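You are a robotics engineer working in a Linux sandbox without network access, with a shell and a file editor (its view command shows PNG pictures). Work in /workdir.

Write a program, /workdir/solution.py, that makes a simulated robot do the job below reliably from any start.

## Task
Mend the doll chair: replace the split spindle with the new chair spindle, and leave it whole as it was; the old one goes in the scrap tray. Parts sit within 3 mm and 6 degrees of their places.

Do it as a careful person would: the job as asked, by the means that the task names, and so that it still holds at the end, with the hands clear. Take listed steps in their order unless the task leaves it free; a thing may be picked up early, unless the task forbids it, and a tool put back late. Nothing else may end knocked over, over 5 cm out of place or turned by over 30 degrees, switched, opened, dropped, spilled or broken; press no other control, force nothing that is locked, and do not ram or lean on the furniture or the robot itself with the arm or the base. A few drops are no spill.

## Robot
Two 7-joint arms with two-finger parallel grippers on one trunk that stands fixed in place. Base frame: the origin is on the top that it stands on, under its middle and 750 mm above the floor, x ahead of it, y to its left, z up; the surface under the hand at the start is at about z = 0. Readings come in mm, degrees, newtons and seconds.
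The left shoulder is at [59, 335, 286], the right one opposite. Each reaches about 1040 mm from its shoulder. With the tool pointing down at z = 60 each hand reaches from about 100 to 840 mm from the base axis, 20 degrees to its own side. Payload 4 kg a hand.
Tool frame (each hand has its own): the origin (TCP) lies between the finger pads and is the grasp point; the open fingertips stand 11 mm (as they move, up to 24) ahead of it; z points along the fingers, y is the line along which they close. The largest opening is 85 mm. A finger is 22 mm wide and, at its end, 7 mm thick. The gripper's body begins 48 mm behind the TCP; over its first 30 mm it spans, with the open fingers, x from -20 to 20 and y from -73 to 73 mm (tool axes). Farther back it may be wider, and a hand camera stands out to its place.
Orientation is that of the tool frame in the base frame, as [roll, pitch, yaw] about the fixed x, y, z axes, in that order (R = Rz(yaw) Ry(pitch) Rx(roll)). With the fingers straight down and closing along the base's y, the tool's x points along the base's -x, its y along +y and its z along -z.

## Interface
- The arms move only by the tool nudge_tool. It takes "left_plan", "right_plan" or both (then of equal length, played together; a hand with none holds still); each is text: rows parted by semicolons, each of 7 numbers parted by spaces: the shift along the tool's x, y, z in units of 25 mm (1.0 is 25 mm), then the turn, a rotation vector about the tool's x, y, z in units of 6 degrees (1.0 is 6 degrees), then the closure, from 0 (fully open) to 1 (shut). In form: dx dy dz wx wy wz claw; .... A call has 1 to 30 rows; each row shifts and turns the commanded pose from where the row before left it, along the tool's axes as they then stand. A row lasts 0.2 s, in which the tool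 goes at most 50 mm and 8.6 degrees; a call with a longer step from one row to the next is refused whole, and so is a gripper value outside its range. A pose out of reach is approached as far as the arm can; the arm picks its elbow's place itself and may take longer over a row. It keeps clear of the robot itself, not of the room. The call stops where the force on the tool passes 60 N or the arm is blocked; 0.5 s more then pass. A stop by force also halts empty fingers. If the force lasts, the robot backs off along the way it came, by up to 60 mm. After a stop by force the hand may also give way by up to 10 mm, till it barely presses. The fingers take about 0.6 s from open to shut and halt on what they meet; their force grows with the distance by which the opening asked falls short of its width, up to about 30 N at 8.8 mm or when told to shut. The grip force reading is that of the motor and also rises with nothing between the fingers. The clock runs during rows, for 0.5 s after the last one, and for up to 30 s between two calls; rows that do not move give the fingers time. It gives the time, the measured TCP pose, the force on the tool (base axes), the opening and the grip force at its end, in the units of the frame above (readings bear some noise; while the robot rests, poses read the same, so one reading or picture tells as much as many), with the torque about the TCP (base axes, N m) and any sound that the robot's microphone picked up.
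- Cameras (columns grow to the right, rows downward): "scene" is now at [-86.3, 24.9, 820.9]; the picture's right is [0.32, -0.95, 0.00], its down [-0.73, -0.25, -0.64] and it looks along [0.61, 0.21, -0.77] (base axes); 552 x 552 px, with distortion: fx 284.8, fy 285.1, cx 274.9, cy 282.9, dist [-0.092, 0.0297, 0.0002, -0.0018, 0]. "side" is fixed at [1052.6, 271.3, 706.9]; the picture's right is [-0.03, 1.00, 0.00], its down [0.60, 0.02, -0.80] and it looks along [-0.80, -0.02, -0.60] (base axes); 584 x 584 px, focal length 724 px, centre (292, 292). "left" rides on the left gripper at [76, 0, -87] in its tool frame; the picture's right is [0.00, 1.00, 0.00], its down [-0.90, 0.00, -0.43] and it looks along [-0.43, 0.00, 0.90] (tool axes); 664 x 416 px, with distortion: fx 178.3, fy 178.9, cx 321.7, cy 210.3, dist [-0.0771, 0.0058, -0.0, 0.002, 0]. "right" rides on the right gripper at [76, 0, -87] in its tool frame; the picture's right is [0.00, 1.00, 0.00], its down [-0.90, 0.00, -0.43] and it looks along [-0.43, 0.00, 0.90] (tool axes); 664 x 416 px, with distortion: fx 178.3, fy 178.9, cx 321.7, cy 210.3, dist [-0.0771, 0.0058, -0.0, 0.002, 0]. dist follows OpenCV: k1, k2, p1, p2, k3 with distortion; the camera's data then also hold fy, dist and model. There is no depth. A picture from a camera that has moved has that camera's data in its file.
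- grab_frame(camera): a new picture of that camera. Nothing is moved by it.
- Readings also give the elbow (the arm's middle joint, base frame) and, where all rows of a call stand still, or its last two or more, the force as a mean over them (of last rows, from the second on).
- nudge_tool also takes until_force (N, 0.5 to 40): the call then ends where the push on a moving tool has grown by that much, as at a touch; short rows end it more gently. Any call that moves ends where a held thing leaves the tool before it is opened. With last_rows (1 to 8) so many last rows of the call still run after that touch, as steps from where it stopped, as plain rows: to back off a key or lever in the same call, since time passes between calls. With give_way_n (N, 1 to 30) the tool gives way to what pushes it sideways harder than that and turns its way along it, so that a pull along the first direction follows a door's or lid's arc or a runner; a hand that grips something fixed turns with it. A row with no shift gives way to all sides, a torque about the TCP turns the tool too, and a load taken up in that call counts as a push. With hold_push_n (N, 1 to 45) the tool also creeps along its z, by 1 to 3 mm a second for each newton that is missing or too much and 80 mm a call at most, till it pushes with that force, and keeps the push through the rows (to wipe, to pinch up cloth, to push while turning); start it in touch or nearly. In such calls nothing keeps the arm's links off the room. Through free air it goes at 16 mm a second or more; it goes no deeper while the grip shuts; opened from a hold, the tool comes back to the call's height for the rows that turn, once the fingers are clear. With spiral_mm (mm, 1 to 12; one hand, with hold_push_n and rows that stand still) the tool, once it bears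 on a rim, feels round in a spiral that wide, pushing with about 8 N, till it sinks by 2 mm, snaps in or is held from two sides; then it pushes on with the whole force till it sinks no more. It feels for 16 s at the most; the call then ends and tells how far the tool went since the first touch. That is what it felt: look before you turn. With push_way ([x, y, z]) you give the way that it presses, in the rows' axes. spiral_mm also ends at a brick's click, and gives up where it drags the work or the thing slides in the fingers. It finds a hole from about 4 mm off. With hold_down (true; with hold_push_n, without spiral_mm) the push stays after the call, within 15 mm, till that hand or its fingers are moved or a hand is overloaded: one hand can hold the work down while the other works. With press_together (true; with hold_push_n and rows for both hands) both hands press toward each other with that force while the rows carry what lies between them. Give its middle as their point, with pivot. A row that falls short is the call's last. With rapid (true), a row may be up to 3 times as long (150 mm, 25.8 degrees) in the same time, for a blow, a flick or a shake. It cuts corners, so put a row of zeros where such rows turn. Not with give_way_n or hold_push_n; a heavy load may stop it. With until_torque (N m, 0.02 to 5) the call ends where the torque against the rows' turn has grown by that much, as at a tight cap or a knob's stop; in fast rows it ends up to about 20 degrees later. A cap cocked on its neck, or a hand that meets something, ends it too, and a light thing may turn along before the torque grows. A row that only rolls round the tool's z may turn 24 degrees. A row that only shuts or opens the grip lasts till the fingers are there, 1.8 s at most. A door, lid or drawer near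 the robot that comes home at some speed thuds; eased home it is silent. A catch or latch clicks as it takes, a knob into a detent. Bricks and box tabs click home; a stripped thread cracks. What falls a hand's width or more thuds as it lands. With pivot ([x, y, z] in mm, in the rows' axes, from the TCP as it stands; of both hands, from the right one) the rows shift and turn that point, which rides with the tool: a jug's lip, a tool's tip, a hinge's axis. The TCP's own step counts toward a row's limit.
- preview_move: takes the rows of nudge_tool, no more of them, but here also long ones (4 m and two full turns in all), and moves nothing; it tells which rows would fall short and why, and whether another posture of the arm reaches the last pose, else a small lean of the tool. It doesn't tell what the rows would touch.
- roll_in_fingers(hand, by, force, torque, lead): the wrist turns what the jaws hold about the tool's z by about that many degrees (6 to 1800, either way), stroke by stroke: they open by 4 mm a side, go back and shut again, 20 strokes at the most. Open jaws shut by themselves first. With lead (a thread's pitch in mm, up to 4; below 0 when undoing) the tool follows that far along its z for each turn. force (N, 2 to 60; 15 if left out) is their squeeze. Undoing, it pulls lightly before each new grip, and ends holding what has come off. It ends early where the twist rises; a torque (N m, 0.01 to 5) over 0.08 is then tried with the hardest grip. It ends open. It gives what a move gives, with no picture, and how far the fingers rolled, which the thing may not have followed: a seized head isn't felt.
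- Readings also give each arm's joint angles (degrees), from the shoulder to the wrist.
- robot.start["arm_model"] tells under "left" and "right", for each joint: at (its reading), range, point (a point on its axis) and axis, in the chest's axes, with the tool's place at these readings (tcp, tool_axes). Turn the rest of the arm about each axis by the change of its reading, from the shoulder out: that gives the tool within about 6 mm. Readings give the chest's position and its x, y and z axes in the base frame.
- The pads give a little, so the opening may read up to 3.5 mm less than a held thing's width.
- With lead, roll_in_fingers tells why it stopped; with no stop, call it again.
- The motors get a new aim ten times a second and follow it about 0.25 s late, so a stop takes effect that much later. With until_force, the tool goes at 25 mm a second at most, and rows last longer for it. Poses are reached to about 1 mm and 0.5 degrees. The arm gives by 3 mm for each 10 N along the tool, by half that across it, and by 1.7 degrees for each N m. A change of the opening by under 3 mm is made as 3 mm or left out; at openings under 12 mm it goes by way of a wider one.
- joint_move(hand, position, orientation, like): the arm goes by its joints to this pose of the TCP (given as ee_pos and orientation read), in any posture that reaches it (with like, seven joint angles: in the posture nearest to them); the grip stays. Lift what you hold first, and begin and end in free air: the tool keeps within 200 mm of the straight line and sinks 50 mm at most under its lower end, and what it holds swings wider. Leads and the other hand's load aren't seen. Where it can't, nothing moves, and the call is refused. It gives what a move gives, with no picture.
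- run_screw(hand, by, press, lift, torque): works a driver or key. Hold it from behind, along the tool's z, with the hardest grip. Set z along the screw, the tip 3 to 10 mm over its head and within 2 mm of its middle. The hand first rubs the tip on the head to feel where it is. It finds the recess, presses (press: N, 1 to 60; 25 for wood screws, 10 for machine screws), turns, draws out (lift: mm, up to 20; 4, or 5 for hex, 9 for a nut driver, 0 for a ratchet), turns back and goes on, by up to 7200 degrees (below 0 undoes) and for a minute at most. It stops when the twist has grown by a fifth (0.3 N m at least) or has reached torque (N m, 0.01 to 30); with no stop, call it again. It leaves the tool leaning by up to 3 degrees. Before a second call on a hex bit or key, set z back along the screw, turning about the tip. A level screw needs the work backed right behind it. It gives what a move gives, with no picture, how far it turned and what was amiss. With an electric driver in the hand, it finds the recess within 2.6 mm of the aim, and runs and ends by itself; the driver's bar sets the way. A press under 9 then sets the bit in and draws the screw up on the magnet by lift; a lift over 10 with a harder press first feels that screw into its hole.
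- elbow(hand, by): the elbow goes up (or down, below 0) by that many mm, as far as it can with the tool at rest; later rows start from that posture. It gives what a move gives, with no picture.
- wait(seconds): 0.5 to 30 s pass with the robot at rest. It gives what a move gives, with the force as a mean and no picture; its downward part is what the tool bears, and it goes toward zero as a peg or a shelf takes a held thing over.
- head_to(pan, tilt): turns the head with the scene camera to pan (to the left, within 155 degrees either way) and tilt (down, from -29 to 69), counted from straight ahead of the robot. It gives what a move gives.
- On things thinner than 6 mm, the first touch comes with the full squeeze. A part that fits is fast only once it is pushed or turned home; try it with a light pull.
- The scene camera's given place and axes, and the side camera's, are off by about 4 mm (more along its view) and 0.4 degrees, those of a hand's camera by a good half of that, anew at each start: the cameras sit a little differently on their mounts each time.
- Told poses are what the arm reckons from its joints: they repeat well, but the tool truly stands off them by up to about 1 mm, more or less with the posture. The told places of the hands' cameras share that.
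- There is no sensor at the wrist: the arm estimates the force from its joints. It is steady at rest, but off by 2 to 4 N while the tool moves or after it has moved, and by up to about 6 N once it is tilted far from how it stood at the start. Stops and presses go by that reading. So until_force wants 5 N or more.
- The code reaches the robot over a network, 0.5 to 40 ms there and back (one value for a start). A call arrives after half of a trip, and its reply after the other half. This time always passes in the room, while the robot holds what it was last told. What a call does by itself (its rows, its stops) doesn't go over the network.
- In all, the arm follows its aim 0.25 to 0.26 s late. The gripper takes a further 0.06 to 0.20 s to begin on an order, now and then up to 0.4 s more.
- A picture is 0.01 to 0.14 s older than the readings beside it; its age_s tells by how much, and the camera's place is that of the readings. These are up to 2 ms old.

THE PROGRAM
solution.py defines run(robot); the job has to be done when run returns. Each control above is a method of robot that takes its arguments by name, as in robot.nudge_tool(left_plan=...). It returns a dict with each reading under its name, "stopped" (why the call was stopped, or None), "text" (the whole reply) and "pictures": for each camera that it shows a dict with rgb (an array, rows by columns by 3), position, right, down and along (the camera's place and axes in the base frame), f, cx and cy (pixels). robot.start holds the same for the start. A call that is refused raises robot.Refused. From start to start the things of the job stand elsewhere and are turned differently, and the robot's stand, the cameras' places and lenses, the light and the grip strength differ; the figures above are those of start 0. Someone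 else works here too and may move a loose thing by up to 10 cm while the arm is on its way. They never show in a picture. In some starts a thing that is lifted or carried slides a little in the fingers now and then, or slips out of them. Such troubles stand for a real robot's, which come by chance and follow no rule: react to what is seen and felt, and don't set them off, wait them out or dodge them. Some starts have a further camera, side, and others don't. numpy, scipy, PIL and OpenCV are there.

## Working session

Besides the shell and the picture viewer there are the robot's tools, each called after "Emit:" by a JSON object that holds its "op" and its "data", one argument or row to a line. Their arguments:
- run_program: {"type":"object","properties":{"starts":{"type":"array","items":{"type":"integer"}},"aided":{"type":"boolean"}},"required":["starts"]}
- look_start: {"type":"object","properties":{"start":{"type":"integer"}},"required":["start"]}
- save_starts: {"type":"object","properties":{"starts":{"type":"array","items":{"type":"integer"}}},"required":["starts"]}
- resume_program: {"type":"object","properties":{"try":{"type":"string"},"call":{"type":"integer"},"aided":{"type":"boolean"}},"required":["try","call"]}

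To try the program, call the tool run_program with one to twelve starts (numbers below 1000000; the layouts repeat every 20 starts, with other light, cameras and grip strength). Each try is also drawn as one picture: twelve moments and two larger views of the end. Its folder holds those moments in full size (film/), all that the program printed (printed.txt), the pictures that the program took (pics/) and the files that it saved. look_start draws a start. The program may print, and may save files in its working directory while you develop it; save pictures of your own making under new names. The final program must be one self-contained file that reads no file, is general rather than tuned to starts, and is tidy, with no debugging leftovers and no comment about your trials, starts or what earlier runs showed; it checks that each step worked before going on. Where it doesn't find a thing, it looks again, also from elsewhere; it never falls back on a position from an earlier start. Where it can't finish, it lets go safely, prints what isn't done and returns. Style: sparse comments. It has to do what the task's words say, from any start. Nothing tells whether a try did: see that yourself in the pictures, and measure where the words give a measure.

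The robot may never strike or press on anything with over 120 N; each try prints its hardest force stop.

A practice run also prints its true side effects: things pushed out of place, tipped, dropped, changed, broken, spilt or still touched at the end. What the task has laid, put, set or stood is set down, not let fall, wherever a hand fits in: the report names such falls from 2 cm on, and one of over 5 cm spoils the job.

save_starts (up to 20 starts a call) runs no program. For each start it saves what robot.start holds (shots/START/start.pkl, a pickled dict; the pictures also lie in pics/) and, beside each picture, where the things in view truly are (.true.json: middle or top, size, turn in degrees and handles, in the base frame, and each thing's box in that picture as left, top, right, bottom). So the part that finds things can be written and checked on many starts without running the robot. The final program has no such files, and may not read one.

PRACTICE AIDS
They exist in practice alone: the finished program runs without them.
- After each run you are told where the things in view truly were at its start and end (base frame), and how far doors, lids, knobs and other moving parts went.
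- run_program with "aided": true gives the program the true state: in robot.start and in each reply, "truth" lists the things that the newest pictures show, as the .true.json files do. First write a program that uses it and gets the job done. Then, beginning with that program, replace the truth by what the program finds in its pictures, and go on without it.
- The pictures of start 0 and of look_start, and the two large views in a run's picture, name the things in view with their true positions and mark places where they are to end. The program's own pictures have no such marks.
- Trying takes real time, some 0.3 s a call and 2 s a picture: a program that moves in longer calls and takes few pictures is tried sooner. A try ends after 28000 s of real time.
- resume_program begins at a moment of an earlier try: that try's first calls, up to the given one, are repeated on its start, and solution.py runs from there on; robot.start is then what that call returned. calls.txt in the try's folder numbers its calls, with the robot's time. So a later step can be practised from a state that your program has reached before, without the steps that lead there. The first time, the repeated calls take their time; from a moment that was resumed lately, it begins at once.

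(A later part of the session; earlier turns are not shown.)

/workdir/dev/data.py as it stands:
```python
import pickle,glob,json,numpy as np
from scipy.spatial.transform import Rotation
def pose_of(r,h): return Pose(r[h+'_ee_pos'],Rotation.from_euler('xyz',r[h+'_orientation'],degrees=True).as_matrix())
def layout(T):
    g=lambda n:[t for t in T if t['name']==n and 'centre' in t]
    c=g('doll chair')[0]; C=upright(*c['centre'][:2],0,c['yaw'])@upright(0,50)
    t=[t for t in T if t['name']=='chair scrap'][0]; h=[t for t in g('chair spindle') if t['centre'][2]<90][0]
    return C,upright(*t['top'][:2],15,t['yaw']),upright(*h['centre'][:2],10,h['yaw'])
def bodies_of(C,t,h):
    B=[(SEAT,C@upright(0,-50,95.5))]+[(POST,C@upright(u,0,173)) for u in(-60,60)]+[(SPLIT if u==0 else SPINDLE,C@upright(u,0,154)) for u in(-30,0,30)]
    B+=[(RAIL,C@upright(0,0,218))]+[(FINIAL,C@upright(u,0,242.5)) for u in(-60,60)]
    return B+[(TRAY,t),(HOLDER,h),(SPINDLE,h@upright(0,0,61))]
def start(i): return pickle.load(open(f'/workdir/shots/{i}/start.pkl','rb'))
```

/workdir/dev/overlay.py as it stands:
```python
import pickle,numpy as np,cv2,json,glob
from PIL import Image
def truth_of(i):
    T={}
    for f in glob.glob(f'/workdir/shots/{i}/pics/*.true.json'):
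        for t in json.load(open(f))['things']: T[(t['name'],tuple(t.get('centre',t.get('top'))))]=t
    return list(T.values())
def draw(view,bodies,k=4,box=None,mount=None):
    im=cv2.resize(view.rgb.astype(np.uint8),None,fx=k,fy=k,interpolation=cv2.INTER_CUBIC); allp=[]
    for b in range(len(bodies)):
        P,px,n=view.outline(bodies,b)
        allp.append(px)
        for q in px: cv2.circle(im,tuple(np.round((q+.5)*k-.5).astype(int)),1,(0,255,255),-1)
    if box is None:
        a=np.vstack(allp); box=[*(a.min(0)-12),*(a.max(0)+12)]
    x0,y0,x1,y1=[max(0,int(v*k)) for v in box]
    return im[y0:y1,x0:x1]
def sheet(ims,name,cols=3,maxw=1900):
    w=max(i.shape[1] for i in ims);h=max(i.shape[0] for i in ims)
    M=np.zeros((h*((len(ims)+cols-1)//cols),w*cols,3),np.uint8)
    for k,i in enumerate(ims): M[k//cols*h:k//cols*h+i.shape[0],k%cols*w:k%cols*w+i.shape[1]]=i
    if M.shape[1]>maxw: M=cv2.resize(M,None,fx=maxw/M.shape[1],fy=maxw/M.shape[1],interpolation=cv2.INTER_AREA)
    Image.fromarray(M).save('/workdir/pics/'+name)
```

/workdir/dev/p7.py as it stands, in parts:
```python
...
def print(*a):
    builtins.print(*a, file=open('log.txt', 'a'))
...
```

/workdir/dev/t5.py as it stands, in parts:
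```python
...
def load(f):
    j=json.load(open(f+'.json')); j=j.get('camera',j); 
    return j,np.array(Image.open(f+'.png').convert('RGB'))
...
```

View /workdir/start0/pics/000_scene.png

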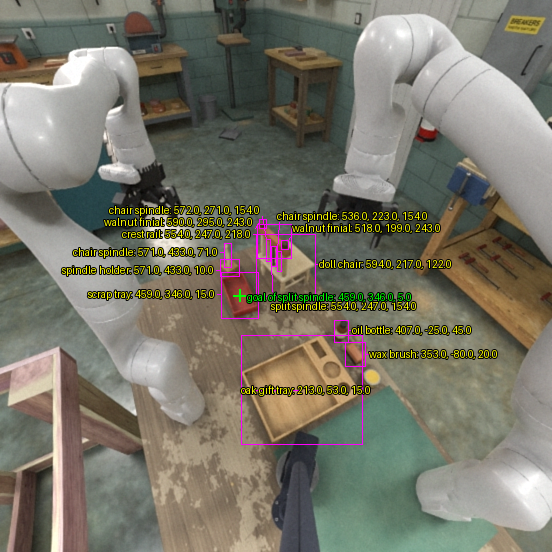

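```bash
cd /workdir/dev && ls ../runs/018_start22 ../runs/018_start22/pics | head -70; cat t1.py t2.py t5.py mont.py; ls ../pics
```

```text
../runs/018_start22:
calls.txt
film
film.png
log.txt
pics
printed.txt
shots.pkl
solution.py

../runs/018_start22/pics:
000_left.json
000_left.png
000_right.json
000_right.png
000_scene.json
000_scene.png
000_side.json
000_side.png
004_left.json
004_left.png
006_left.json
006_left.png
008_left.json
008_left.png
011_left.json
011_left.png
013_left.json
013_left.png
019_left.json
019_left.png
037_left.json
037_left.png
051_left.json
051_left.png
060_left.json
060_left.png
067_left.json
067_left.png
072_left.json
072_left.png
077_left.json
077_left.png
081_left.json
081_left.png
088_left.json
088_left.png
093_left.json
093_left.png
098_left.json
098_left.png
102_left.json
102_left.png
110_left.json
110_left.png
114_left.json
114_left.png
120_left.json
120_left.png
129_left.json
129_left.png
134_left.json
134_left.png
141_left.json
141_left.png
143_left.json
143_left.png
147_left.json
147_left.png
151_left.json
exec(open('10_geometry.py').read()); exec(open('20_vision.py').read()); exec(open('overlay.py').read())
S=pickle.load(open('../runs/012_start0/shots.pkl','rb')); S2=pickle.load(open('../runs/011_start0/shots.pkl','rb'))
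def V(s): return View(s['pic'],(Pose(s['p'],s['R']),s['w']))
C=upright(555,248.7,0,53.2)
B=[(SEAT,C@upright(0,-50,95.5))]+[(POST,C@upright(u,0,173)) for u in(-60,60)]+[(SPINDLE,C@upright(u,0,154)) for u in(-30,0,30)]
B2=B+[(TRAY,upright(459,346,15,130)),(HOLDER,upright(571,433,10,63)),(SPINDLE,upright(571,433,71))]
ims=[draw(V(S[0]),B2,4,(170,10,440,300)),draw(V(S[4]),B,4,(190,10,460,300))]
for s in (S[0],S2[1],S[12]):
    v=V(s); yy,xx=np.mgrid[0:416,0:664]
    g=np.stack(np.meshgrid(np.linspace(-2.4,2.4,400),np.linspace(-.2,1.5,150)),-1).reshape(-1,2); P=v.camera(np.c_[g,np.ones(len(g))]*400)
    px=v.project(P); ok=v.sees(P); im=(255*(v.rgb/255)**.6).astype(np.uint8)
    for q in px[~ok].astype(int):
        if 0<=q[0]<664 and 0<=q[1]<416: im[q[1],q[0]]=(0,255,0)
    ims.append(im[200:])
sheet(ims[:2],'a.png',2,1700); sheet(ims[2:],'b.png',3)
for f in('10_geometry.py','20_vision.py','overlay.py','data.py'): exec(open(f).read())
np.set_printoptions(precision=2,suppress=True,linewidth=200)
# exposure constancy
S=[s for s in pickle.load(open('../runs/011_start0/shots.pkl','rb')) if s['cam']=='left']
g=np.stack(np.meshgrid(np.arange(300,400,5.),np.arange(480,560,5.),[0.]),-1).reshape(-1,3)
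for s in S:
    v=View(s['pic'],(Pose(s['p'],s['R']),s['w'])); ok=v.sees(g)
    if ok.sum()>50: print(s['p'],np.median(v.sample(v.rgb,v.project(g[ok])),0), v.rgb[380:410,320:340].mean((0,1)), v.rgb.mean().round(1))
for i in range(20):
    st=start(i); C,t,h=layout(truth_of(i))
    v=View(st['pictures']['left'],(pose_of(st,'left'),85))
    def col(P):
        ok=v.sees(P); 
        return np.median(v.sample(v.rgb,v.project(P[ok])),0) if ok.sum()>2 else np.zeros(3)
    gg=lambda a,b,z:np.stack(np.meshgrid(np.linspace(*a,9),np.linspace(*b,9),[z]),-1).reshape(-1,3)
    tab=col(gg((200,500),(250,550),0))
    print(i,tab,*[np.log((col(P)+12)/(tab+12)) for P in (C(gg((-60,60),(-110,-40),103)),C(gg((-40,40),(-4,4),231)),np.vstack([C(gg((u-3,u+3),(-3,3),245)) for u in(-60,60)]),t(gg((-30,30),(-60,60),0)),h(gg((-18,18),(-18,18),8)))])
for f in('10_geometry.py','20_vision.py','30_motion.py','40_plan.py','overlay.py','data.py'): exec(open(f).read())
def load(f):
    j=json.load(open(f+'.json')); j=j.get('camera',j); 
    return j,np.array(Image.open(f+'.png').convert('RGB'))
j,rgb=load('/workdir/runs/014_start0/pics/078_side'); print(j)
v=View(dict(start(0)['pictures']['side'],rgb=rgb))
T=Pose([576.4,176.4,148],Rotation.from_euler('xyz',[180,.9,-35.9],degrees=True).as_matrix())
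k=4; im=cv2.resize((255*(rgb/255)**.6).astype(np.uint8),None,fx=k,fy=k,interpolation=cv2.INTER_CUBIC)
def box(v,im,T,x,y,z,col):
    P=np.array(list(itertools.product(x,y,z))); px=((v.project(T(P))+.5)*k).astype(int)
    for a in range(8):
        for b in(1,2,4):
            if a&b: cv2.line(im,tuple(px[a]),tuple(px[a^b]),col,1)
box(v,im,T,(-62,-35),(-15,15),(-135,-105),(0,255,255))
C=upright(555.3,248.3,0,54)
for b in bodies_of(C,upright(0,0),upright(0,0))[:7]:
    for q in v.outline([b],0)[1]: cv2.circle(im,tuple(((q+.5)*k).astype(int)),1,(255,0,0),-1)
im1=im[270*k:500*k,110*k:380*k]
S=pickle.load(open('../runs/013_start0/shots.pkl','rb')); print([s['tag'] for s in S])
ims=[]
for s in S[5:8]:
    v=View(s['pic']); T=pose_of(s['readings'],'right'); k=2
    im=cv2.resize((255*(v.rgb/255)**.6).astype(np.uint8),None,fx=k,fy=k,interpolation=cv2.INTER_CUBIC)
    box(v,im,T,(-62,-35),(-15,15),(-135,-105),(0,255,255))
    for b in placed(T,hand_balls(0)):
        d=b[:3]-v.camera.p; a=np.cross(d,[.3,.2,1]); a/=norm(a); c=np.cross(d,a); c/=norm(c); t=np.linspace(0,6.28,40)[:,None]
        cv2.polylines(im,[((v.project(b[:3]+b[3]*(a*np.cos(t)+c*np.sin(t)))+.5)*k).astype(np.int32)],True,(0,255,0),1)
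    ims.append(im)
sheet([im1],'a.png',1); sheet(ims,'b.png',2,1900)
import sys,numpy as np
from PIL import Image
# mont.py out cols scale crop(x0,y0,x1,y1 or -) files...
out,cols,scale,crop=sys.argv[1],int(sys.argv[2]),float(sys.argv[3]),sys.argv[4]
ims=[]
for f in sys.argv[5:]:
    im=Image.open(f).convert('RGB')
    if crop!='-': im=im.crop(tuple(int(v) for v in crop.split(',')))
    ims.append(im.resize((int(im.width*scale),int(im.height*scale)),Image.BICUBIC))
w=max(i.width for i in ims);h=max(i.height for i in ims)
M=Image.new('RGB',(w*cols,h*((len(ims)+cols-1)//cols)))
for k,i in enumerate(ims): M.paste(i,(k%cols*w,k//cols*h))
M.save('/workdir/pics/'+out)
a.png
b.png
scenes0.png
scenes1.png
z.png
```

```bash
cd /workdir/dev && cat > lib.py <<'EOF'
import os
for f in('10_geometry.py','20_vision.py','30_motion.py','40_plan.py','overlay.py','data.py'): exec(open('/workdir/dev/'+f).read())
np.set_printoptions(precision=2,suppress=True,linewidth=200)
RUNS=sorted(glob.glob('/workdir/runs/015_start0')+glob.glob('/workdir/runs/016_*')+glob.glob('/workdir/runs/018_*'))
def shots(run): return pickle.load(open(run+'/shots.pkl','rb'))
def lab(im,t):
    im=np.ascontiguousarray(im); cv2.putText(im,t,(4,14),0,.5,(255,255,0),1); return im
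EOF
python3 -c "
exec(open('lib.py').read())
S=shots('../runs/018_start23'); print([(i,s['tag']) for i,s in enumerate(S)])
sheet([lab(s['pic']['rgb'],s['tag']) for s in S[:12]],'a.png',3,2000)
sheet([lab(s['pic']['rgb'][60:360,150:500],s['tag']) for s in S[12:]],'b.png',6,2100)
"
```

```text
[(0, 'survey'), (1, 'survey'), (2, 'calib'), (3, 'calib'), (4, 'calib'), (5, 'pre'), (6, 'finial0'), (7, 'finial1'), (8, 'popped'), (9, 'heldfinial'), (10, 'parkfinial'), (11, 'parked'), (12, 'loose'), (13, 'heldfinial'), (14, 'parkfinial'), (15, 'parked'), (16, 'rail'), (17, 'heldrail'), (18, 'parkrail'), (19, 'parked'), (20, 'split'), (21, 'heldsplit'), (22, 'tray'), (23, 'tray'), (24, 'laid'), (25, 'new'), (26, 'new'), (27, 'heldnew'), (28, 'insert'), (29, 'insert'), (30, 'inserted'), (31, 'fetchrail'), (32, 'heldrail'), (33, 'railover'), (34, 'railon'), (35, 'fetchfinial'), (36, 'finialover'), (37, 'snapped'), (38, 'fetchfinial'), (39, 'finialover'), (40, 'snapped'), (41, 'end')]
```

View /workdir/pics/a.png

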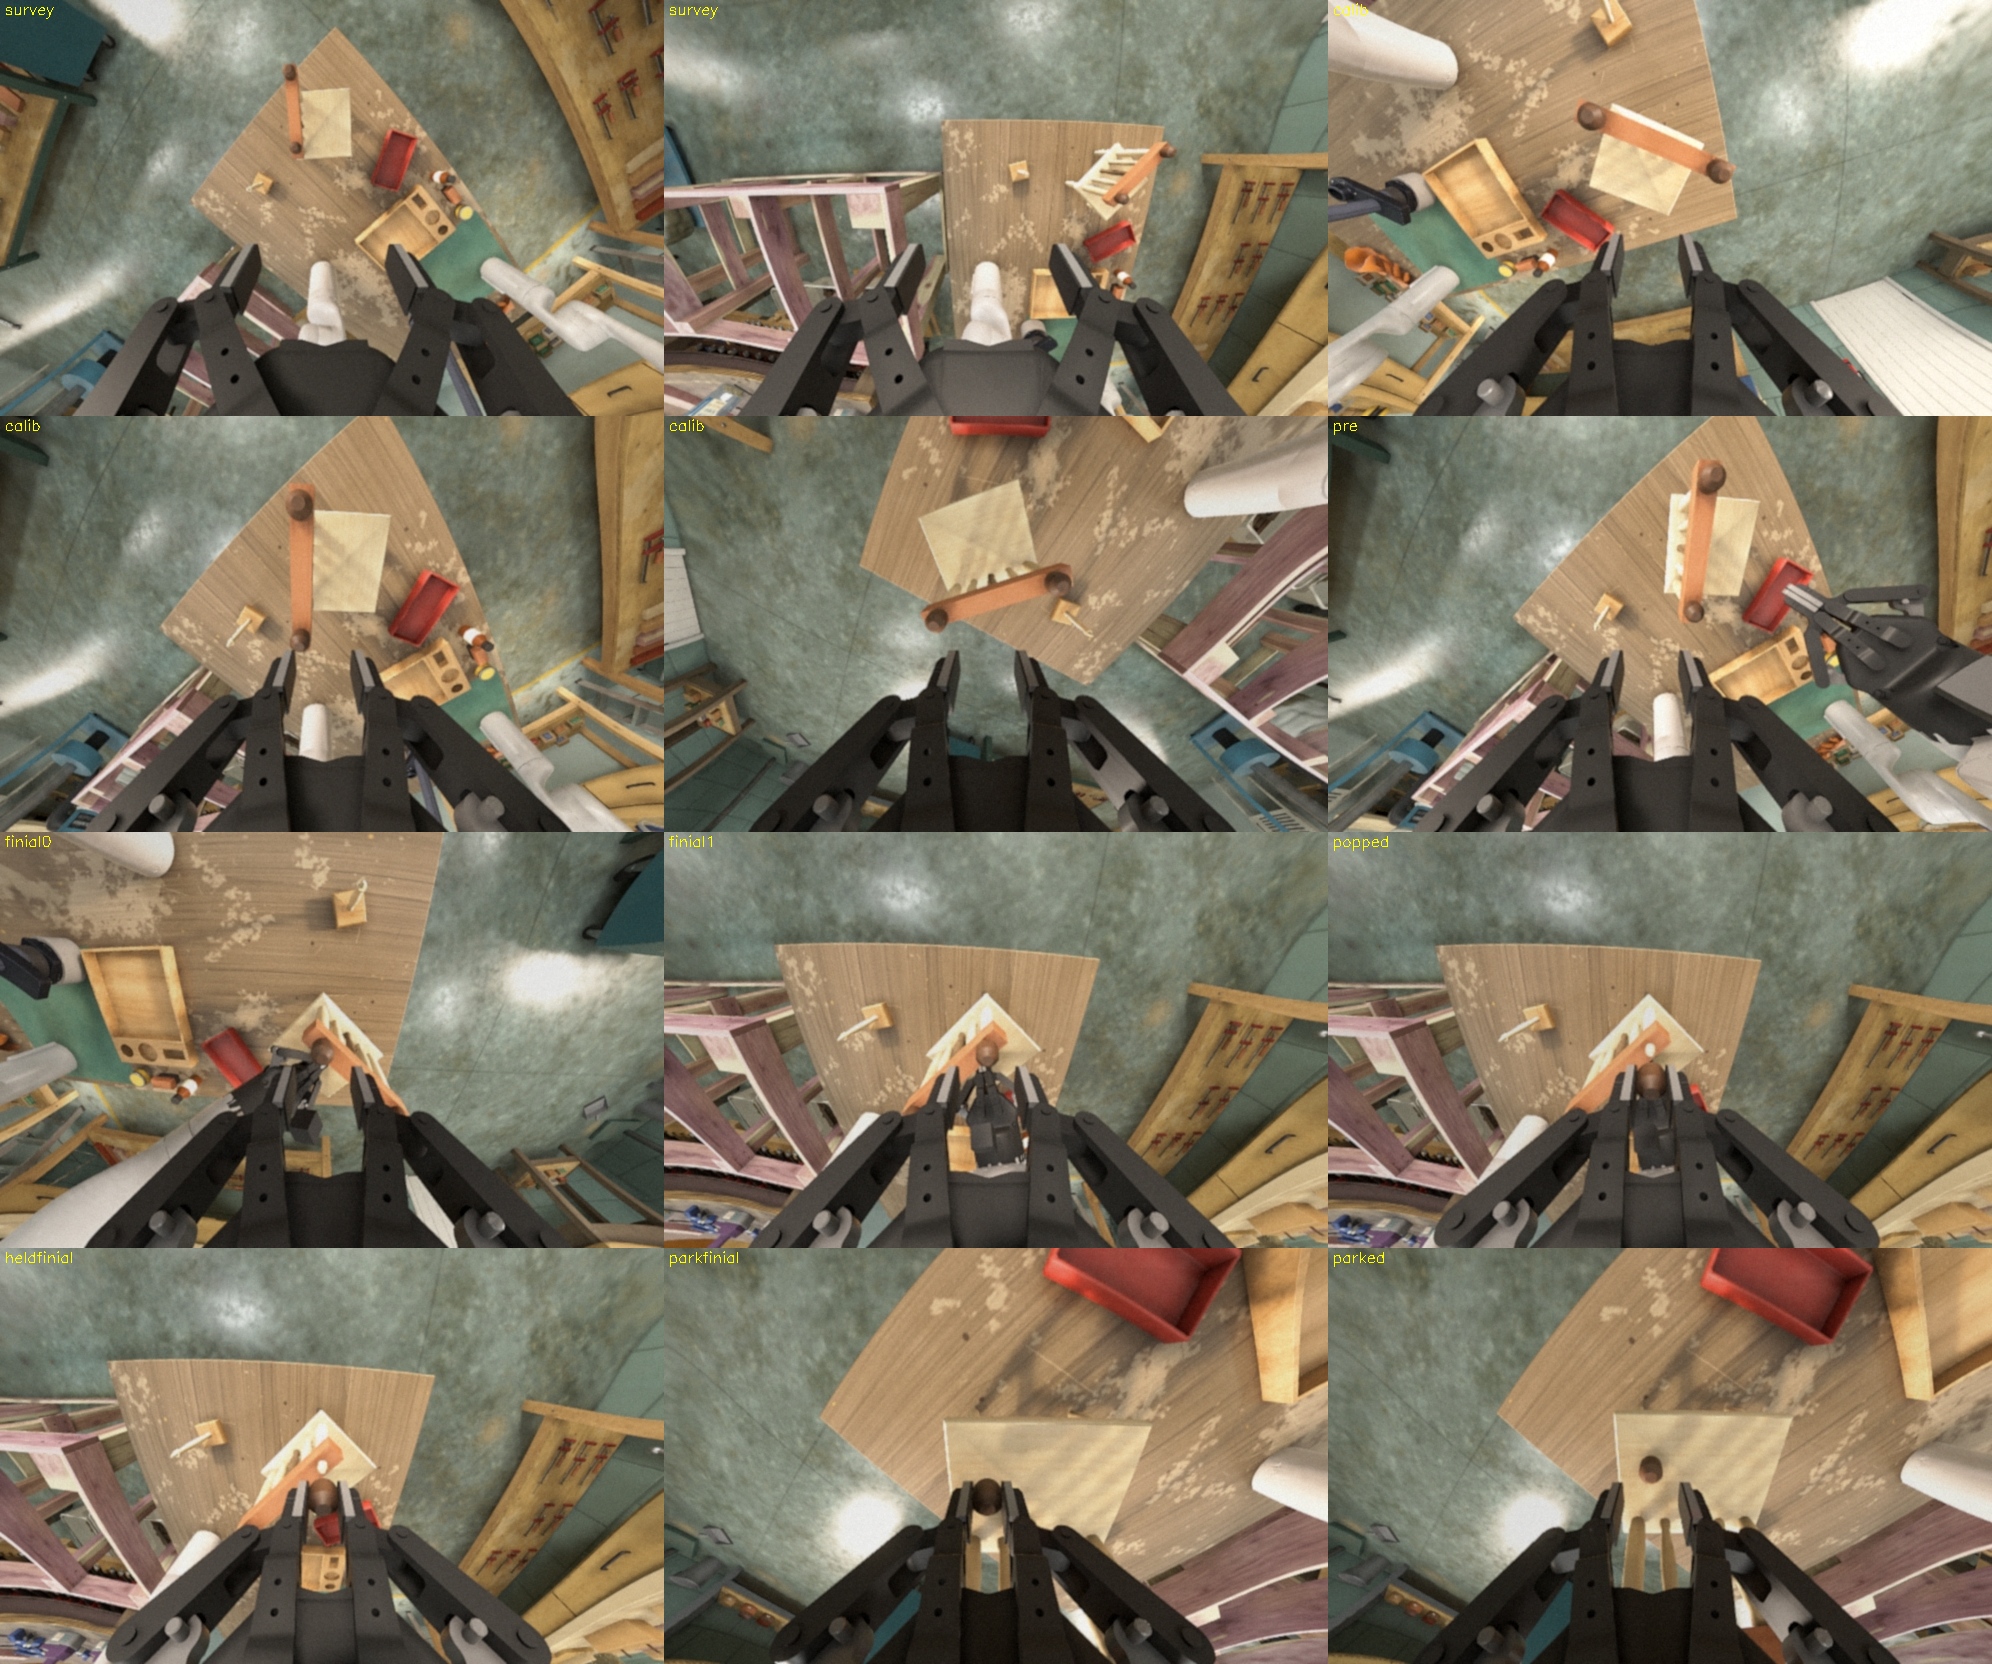

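View /workdir/pics/b.png

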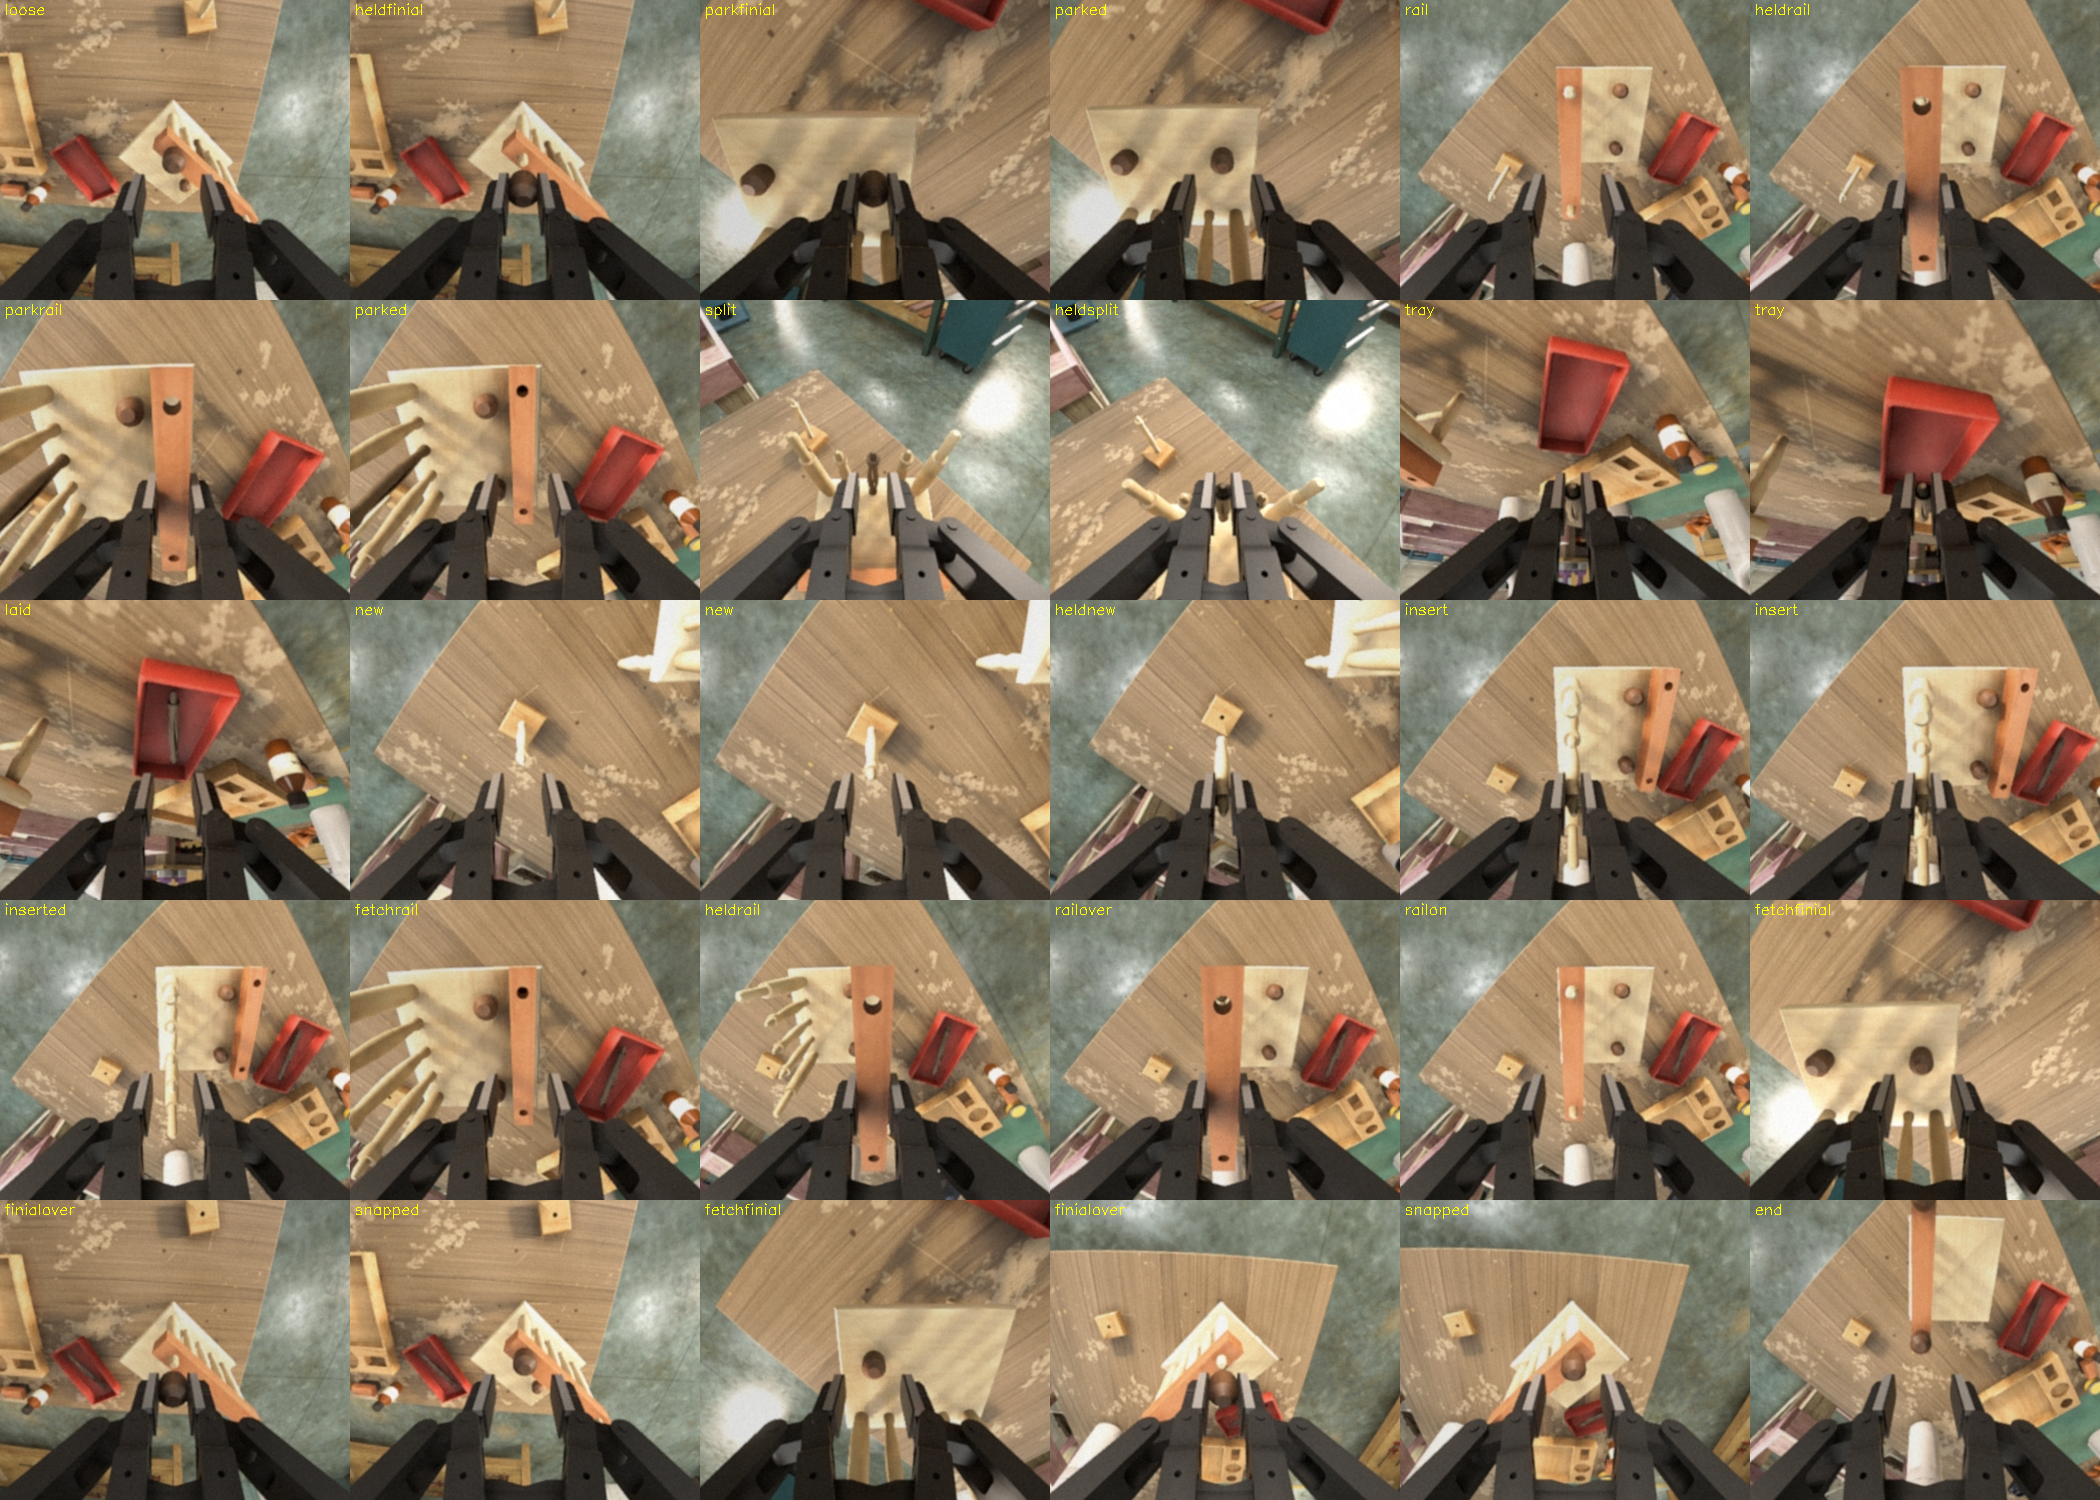

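```bash
cd /workdir/dev && python3 -c "
exec(open('lib.py').read())
S=shots('../runs/018_start23')
for k in (21,24,27): print(S[k]['tag'],[t for t in S[k]['truth'] if 'spindle' in t['name'] or 'scrap' in t['name']][:7],'\n')
print(S[0]['pic'].keys(), S[0]['readings'].keys())
print(start(0)['arm_model']['left'])
"; grep -n -B6 -A2 "as far as" ../runs/018_start28/log.txt | cut -c1-330 | tail -12;  grep -n -B3 -A2 "as far as" ../runs/018_start32/log.txt | cut -c1-330| tail -8
```

```text
heldsplit [{'name': 'chair spindle', 'centre': [502.0, 380.0, 154.0], 'size': [14.0, 14.0, 126.0], 'yaw': 4.0, 'tilt': 0, 'foot_top_z': [91.0, 217.0]}, {'name': 'chair spindle', 'centre': [385.0, 520.0, 71.0], 'size': [14.0, 14.0, 126.0], 'yaw': 60.0, 'tilt': 0, 'foot_top_z': [8.0, 134.0]}, {'name': 'chair spindle', 'centre': [562.0, 384.0, 154.0], 'size': [14.0, 14.0, 126.0], 'yaw': 5.0, 'tilt': 0, 'foot_top_z': [91.0, 217.0]}, {'name': 'split spindle', 'centre': [533.0, 382.0, 178.0], 'size': [14.0, 14.0, 126.0], 'yaw': 5.0, 'tilt': 0, 'foot_top_z': [116.0, 241.0]}, {'name': 'chair scrap', 'top': [452.0, 119.0, 5.0], 'size': [75.0, 155.0], 'yaw': -106.0}, {'name': 'spindle holder', 'centre': [385.0, 520.0, 10.0], 'size': [52.0, 52.0, 20.0], 'yaw': 60.0, 'tilt': 0, 'foot_top_z': [0.0, 20.0]}, {'name': 'scrap tray', 'centre': [452.0, 119.0, 15.0], 'size': [85.0, 165.0, 30.0], 'yaw': -106.0, 'tilt': 0, 'foot_top_z': [0.0, 30.0]}] 

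laid [{'name': 'chair spindle', 'centre': [502.0, 380.0, 154.0], 'size': [14.0, 14.0, 126.0], 'yaw': 4.0, 'tilt': 0, 'foot_top_z': [91.0, 217.0]}, {'name': 'chair spindle', 'centre': [385.0, 520.0, 71.0], 'size': [14.0, 14.0, 126.0], 'yaw': 60.0, 'tilt': 0, 'foot_top_z': [8.0, 134.0]}, {'name': 'chair spindle', 'centre': [562.0, 384.0, 154.0], 'size': [14.0, 14.0, 126.0], 'yaw': 5.0, 'tilt': 0, 'foot_top_z': [91.0, 217.0]}, {'name': 'split spindle', 'centre': [452.0, 117.0, 12.0], 'size': [14.0, 14.0, 126.0], 'yaw': -93.0, 'tilt': 90, 'foot_top_z': [4.0, 20.0]}, {'name': 'chair scrap', 'top': [452.0, 119.0, 5.0], 'size': [75.0, 155.0], 'yaw': -106.0}, {'name': 'scrap tray', 'centre': [452.0, 119.0, 15.0], 'size': [85.0, 165.0, 30.0], 'yaw': -106.0, 'tilt': 0, 'foot_top_z': [0.0, 30.0]}, {'name': 'spindle holder', 'centre': [385.0, 520.0, 10.0], 'size': [52.0, 52.0, 20.0], 'yaw': 60.0, 'tilt': 0, 'foot_top_z': [0.0, 20.0]}] 

heldnew [{'name': 'chair spindle', 'centre': [502.0, 380.0, 154.0], 'size': [14.0, 14.0, 126.0], 'yaw': 4.0, 'tilt': 0, 'foot_top_z': [91.0, 217.0]}, {'name': 'chair spindle', 'centre': [384.0, 520.0, 171.0], 'size': [14.0, 14.0, 126.0], 'yaw': 60.0, 'tilt': 1, 'foot_top_z': [108.0, 234.0]}, {'name': 'chair spindle', 'centre': [562.0, 384.0, 154.0], 'size': [14.0, 14.0, 126.0], 'yaw': 5.0, 'tilt': 0, 'foot_top_z': [91.0, 217.0]}, {'name': 'split spindle', 'centre': [452.0, 117.0, 12.0], 'size': [14.0, 14.0, 126.0], 'yaw': -93.0, 'tilt': 90, 'foot_top_z': [4.0, 20.0]}, {'name': 'chair scrap', 'top': [452.0, 119.0, 5.0], 'size': [75.0, 155.0], 'yaw': -106.0}, {'name': 'spindle holder', 'centre': [385.0, 520.0, 10.0], 'size': [52.0, 52.0, 20.0], 'yaw': 60.0, 'tilt': 0, 'foot_top_z': [0.0, 20.0]}] 

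dict_keys(['position', 'right', 'down', 'along', 'f', 'cx', 'cy', 'fy', 'dist', 'model', 'age_s', 'rgb']) dict_keys(['left_ee_pos', 'left_orientation', 'left_force', 'left_wrist_torque', 'left_grip_width', 'left_finger_force', 'left_joint angles', 'left_elbow', 'right_ee_pos', 'right_orientation', 'right_force', 'right_wrist_torque', 'right_grip_width', 'right_finger_force', 'right_joint angles', 'right_elbow', "right joints allow a turn about the tool's z of", "left joints allow a turn about the tool's z of"])
{'at': [-6.72, 4.13, 22.92, 88.57, -1.62, 87.61, -150.37], 'range': [[-175.0, 175.0], [-126.0, 126.0], [-175.0, 175.0], [2.0, 145.0], [-175.0, 175.0], [-117.0, 117.0], [-175.0, 175.0]], 'point': [[60.0, 330.0, -128.3], [59.4, 335.3, 0.0], [73.7, 343.4, 209.9], [91.9, 339.7, 419.5], [276.0, 437.1, 410.7], [368.1, 489.3, 406.3], [368.2, 489.2, 238.8]], 'axis': [[0.0, 0.0, -1.0], [-0.117, 0.9931, 0.0], [0.0715, 0.0084, 0.9974], [-0.4934, 0.8693, 0.028], [0.8684, 0.4942, -0.0415], [-0.4946, 0.8691, -0.0001], [0.0002, 0.0, -1.0]], 'slides': [False, False, False, False, False, False, False], 'tcp': [368.2, 489.2, 96.8], 'tool_axes': [[-1.0, -0.0002, -0.0002], [-0.0002, 1.0, -0.0001], [0.0002, 0.0, -1.0]]}
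36-    tray split spindle in tool [-40.4   2.2  41.1] tilt 84 yaw -78.0 w 12.0
37-    tray split spindle in tool [-40.4   2.   41.6] tilt 84 yaw -78.0 w 12.0
38-down False
39-lay t 160.0 [519.5, 120.5, 36.4] F [1.2, -0.7, 1.6] w 12.0 
40-new t 177.5 [623.6, 484.3, 127.0] F [0.2, -0.1, 0.8] w 12.0 
41-    heldnew chair spindle in tool [ 0.1 -0.4 56.2] tilt 1 yaw 18.0 w 12.0
42:      # 182.4 left hand out of reach, approached as far as the arm can: row 3 (row 3: joint 1, 6 at its end (1 is at the shoulder); short by 7.0 mm and 0.0 degrees)
57-      # 235.4 heard: snap | stopped in row 25 (left hand): the force on the tool changed by as much as was asked; the commanded pose now lies on the row's line, as far along as the tool got
58-snap t 235.4 [207.9, 509.5, 258.0] F [0.5, -0.7, 0.1] w 20.8 heard: snap
59-    snapped walnut finial in tool [-0.8 -0.1 54.9] tilt 0 yaw 66.0 w 40.0
60:      # 251.5 left hand out of reach, approached as far as the arm can: row 16 (row 16: joint 1 at its end (1 is at the shoulder); short by 5.0 mm and 7.0 degrees)
```

```bash
cd /workdir/dev && python3 -c "
exec(open('lib.py').read())
for r in ('018_start28','018_start32','018_start23'):
    S=shots('../runs/'+r); print(r)
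    for s in S[::2]:
        R=s['readings']; print('  ',s['tag'][:8].ljust(8),np.array(R['left_ee_pos']).round().astype(int),np.array(R['left_joint angles']).round().astype(int),np.array(R['left_elbow']).round().astype(int))
"; tail -3 ../runs/018_start28/calls.txt | cut -c1-200
```

```text
018_start28
   survey   [390 335 470] [-16  -4 -14  81  -1  93   3] [ 30 327 706]
   calib    [498 359 320] [  -4   18   -1   82    0   80 -117] [189 345 686]
   calib    [484 442 320] [-37  21 -32  82  11  80 105] [174 423 680]
   finial0  [427 356 299] [-26  11 -26  97   5  73  31] [127 369 699]
   popped   [490 458 298] [-17  20   0  84   0  76 -86] [195 376 682]
   parkfini [541 407 142] [-25  37 -26  92  18  56  26] [282 442 625]
   loose    [425 356 301] [-29  11 -30  97   6  74  30] [125 373 699]
   parkfini [494 330 142] [-19  31 -27 103  18  50  16] [259 403 649]
   rail     [458 407 294] [-19  15 -11  92   3  73 -50] [158 370 693]
   parkrail [544 353 163] [-11  32 -12  91   8  57 -62] [280 377 642]
   split    [415 433 236] [-112   53  -88  132    7   20   65] [-78 633 544]
   tray     [519 120 166] [-115  -31 -137  111   -5   23  143] [139 125 645]
   laid     [520 120 116] [-120  -36 -143  114   -5   14  142] [169 106 626]
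   new      [623 484 162] [-171  -56 -118   67  -48   82   46] [405 262 517]
018_start32
   survey   [389 335 469] [-27  -4 -23  81  -2  93   4] [ 30 321 705]
   calib    [297 544 320] [ -47    2   -5  102    0   76 -121] [ 67 345 706]
   calib    [230 596 320] [-48   1  10 103   0  76 115] [ 62 341 706]
   finial0  [210 512 300] [-63  -9 -10 116  -1  73 -57] [ 26 276 702]
   popped   [259 619 297] [-64   7  -9 101   1  72 -56] [ 79 380 703]
   parkfini [317 575 142] [-63  22 -25 117  13  44  55] [126 470 677]
   loose    [208 511 299] [-76  -9 -20 116  -4  73 -53] [ 37 263 701]
   parkfini [279 494 142] [-54  12 -19 130   6  38  55] [106 402 698]
   rail     [234 565 295] [-62   0  -9 109   0  71 -12] [ 53 329 707]
   parkrail [326 521 164] [-52  16 -20 120   8  46 -37] [123 422 692]
   split    [189 584 236] [-132   31  -36  116  -29   72  138] [-88 487 647]
   tray     [390 332 166] [-140  -64  -93   94  -40  102   59] [342  74 465]
   laid     [390 332 115] [-140  -68  -96   96  -44   97   60] [354  69 436]
   new      [ 25 547 162] [-125    2  -26  136    2   42   98] [ 47 339 706]
   insert   [233 564 240] [-165  -27  -83  116  -28   70   29] [246 269 658]
   inserted [234 564 269] [-161  -25  -79  112  -26   75   26] [232 261 664]
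   heldrail [325 521 294] [-153  -32  -80  103  -31   84   14] [256 217 641]
   railon   [234 564 297] [-158  -24  -76  108  -23   79   23] [218 256 669]
   finialov [208 510 292] [-159  -42  -53  116  -33   92    3] [325 218 593]
   fetchfin [317 576 165] [-176  -37 -103  114  -40   63  115] [315 297 619]
018_start23
   survey   [390 334 470] [ 8 -4  9 82  1 93  0] [ 30 340 705]
   calib    [555 324 320] [  11   26   17   71   -7   84 -110] [243 301 664]
   calib    [548 407 320] [-22  27 -23  71  10  84 105] [234 408 661]
   finial0  [476 379 299] [   6   16   17   90   -5   75 -127] [178 324 690]
   popped   [593 386 297] [ -7  32  -2  65   1  83 -44] [279 362 644]
   parkfini [584 315 143] [-16  41 -30  84  22  60  67] [324 410 604]
   loose    [474 377 300] [   4   15   14   90   -3   74 -129] [171 328 692]
   parkfini [493 307 142] [-14  30 -24 103  15  50  69] [262 385 651]
   rail     [533 381 295] [-10  24  -6  78   2  78   1] [226 365 671]
   parkrail [538 280 164] [  2  32  -6  92   4  57 -13] [280 329 645]
   split    [535 334 236] [  43   46   29   81   30   82 -122] [288 127 576]
   tray     [508 117 165] [ 16  54 -11  54  -1  99 -21] [389 240 533]
   laid     [506 116 115] [ 16  57 -12  58   0  93 -20] [402 239 514]
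   new      [385 520 162] [-28  20   3 112  -1  48  32] [182 402 682]
   insert   [532 383 240] [-10  26  -5  86   2  68   1] [239 366 665]
   inserted [532 382 268] [-9 25 -4 82  2 73  1] [231 363 669]
   heldrail [540 281 292] [  2  25  -5  78   2  78 -12] [236 329 668]
   railon   [532 382 292] [-9 24 -3 79  1 77  2] [226 361 671]
   finialov [472 377 292] [   8   16   20   92   -5   74 -126] [175 319 691]
   fetchfin [584 314 165] [-12  39 -23  82  16  63  72] [314 388 616]
   snapped  [591 386 287] [ -3  32   6  66  -3  82 -41] [285 347 641]
138 180.5 s nudge_tool
139 180.5 s grab_frame
140 182.4 s nudge_tool
```

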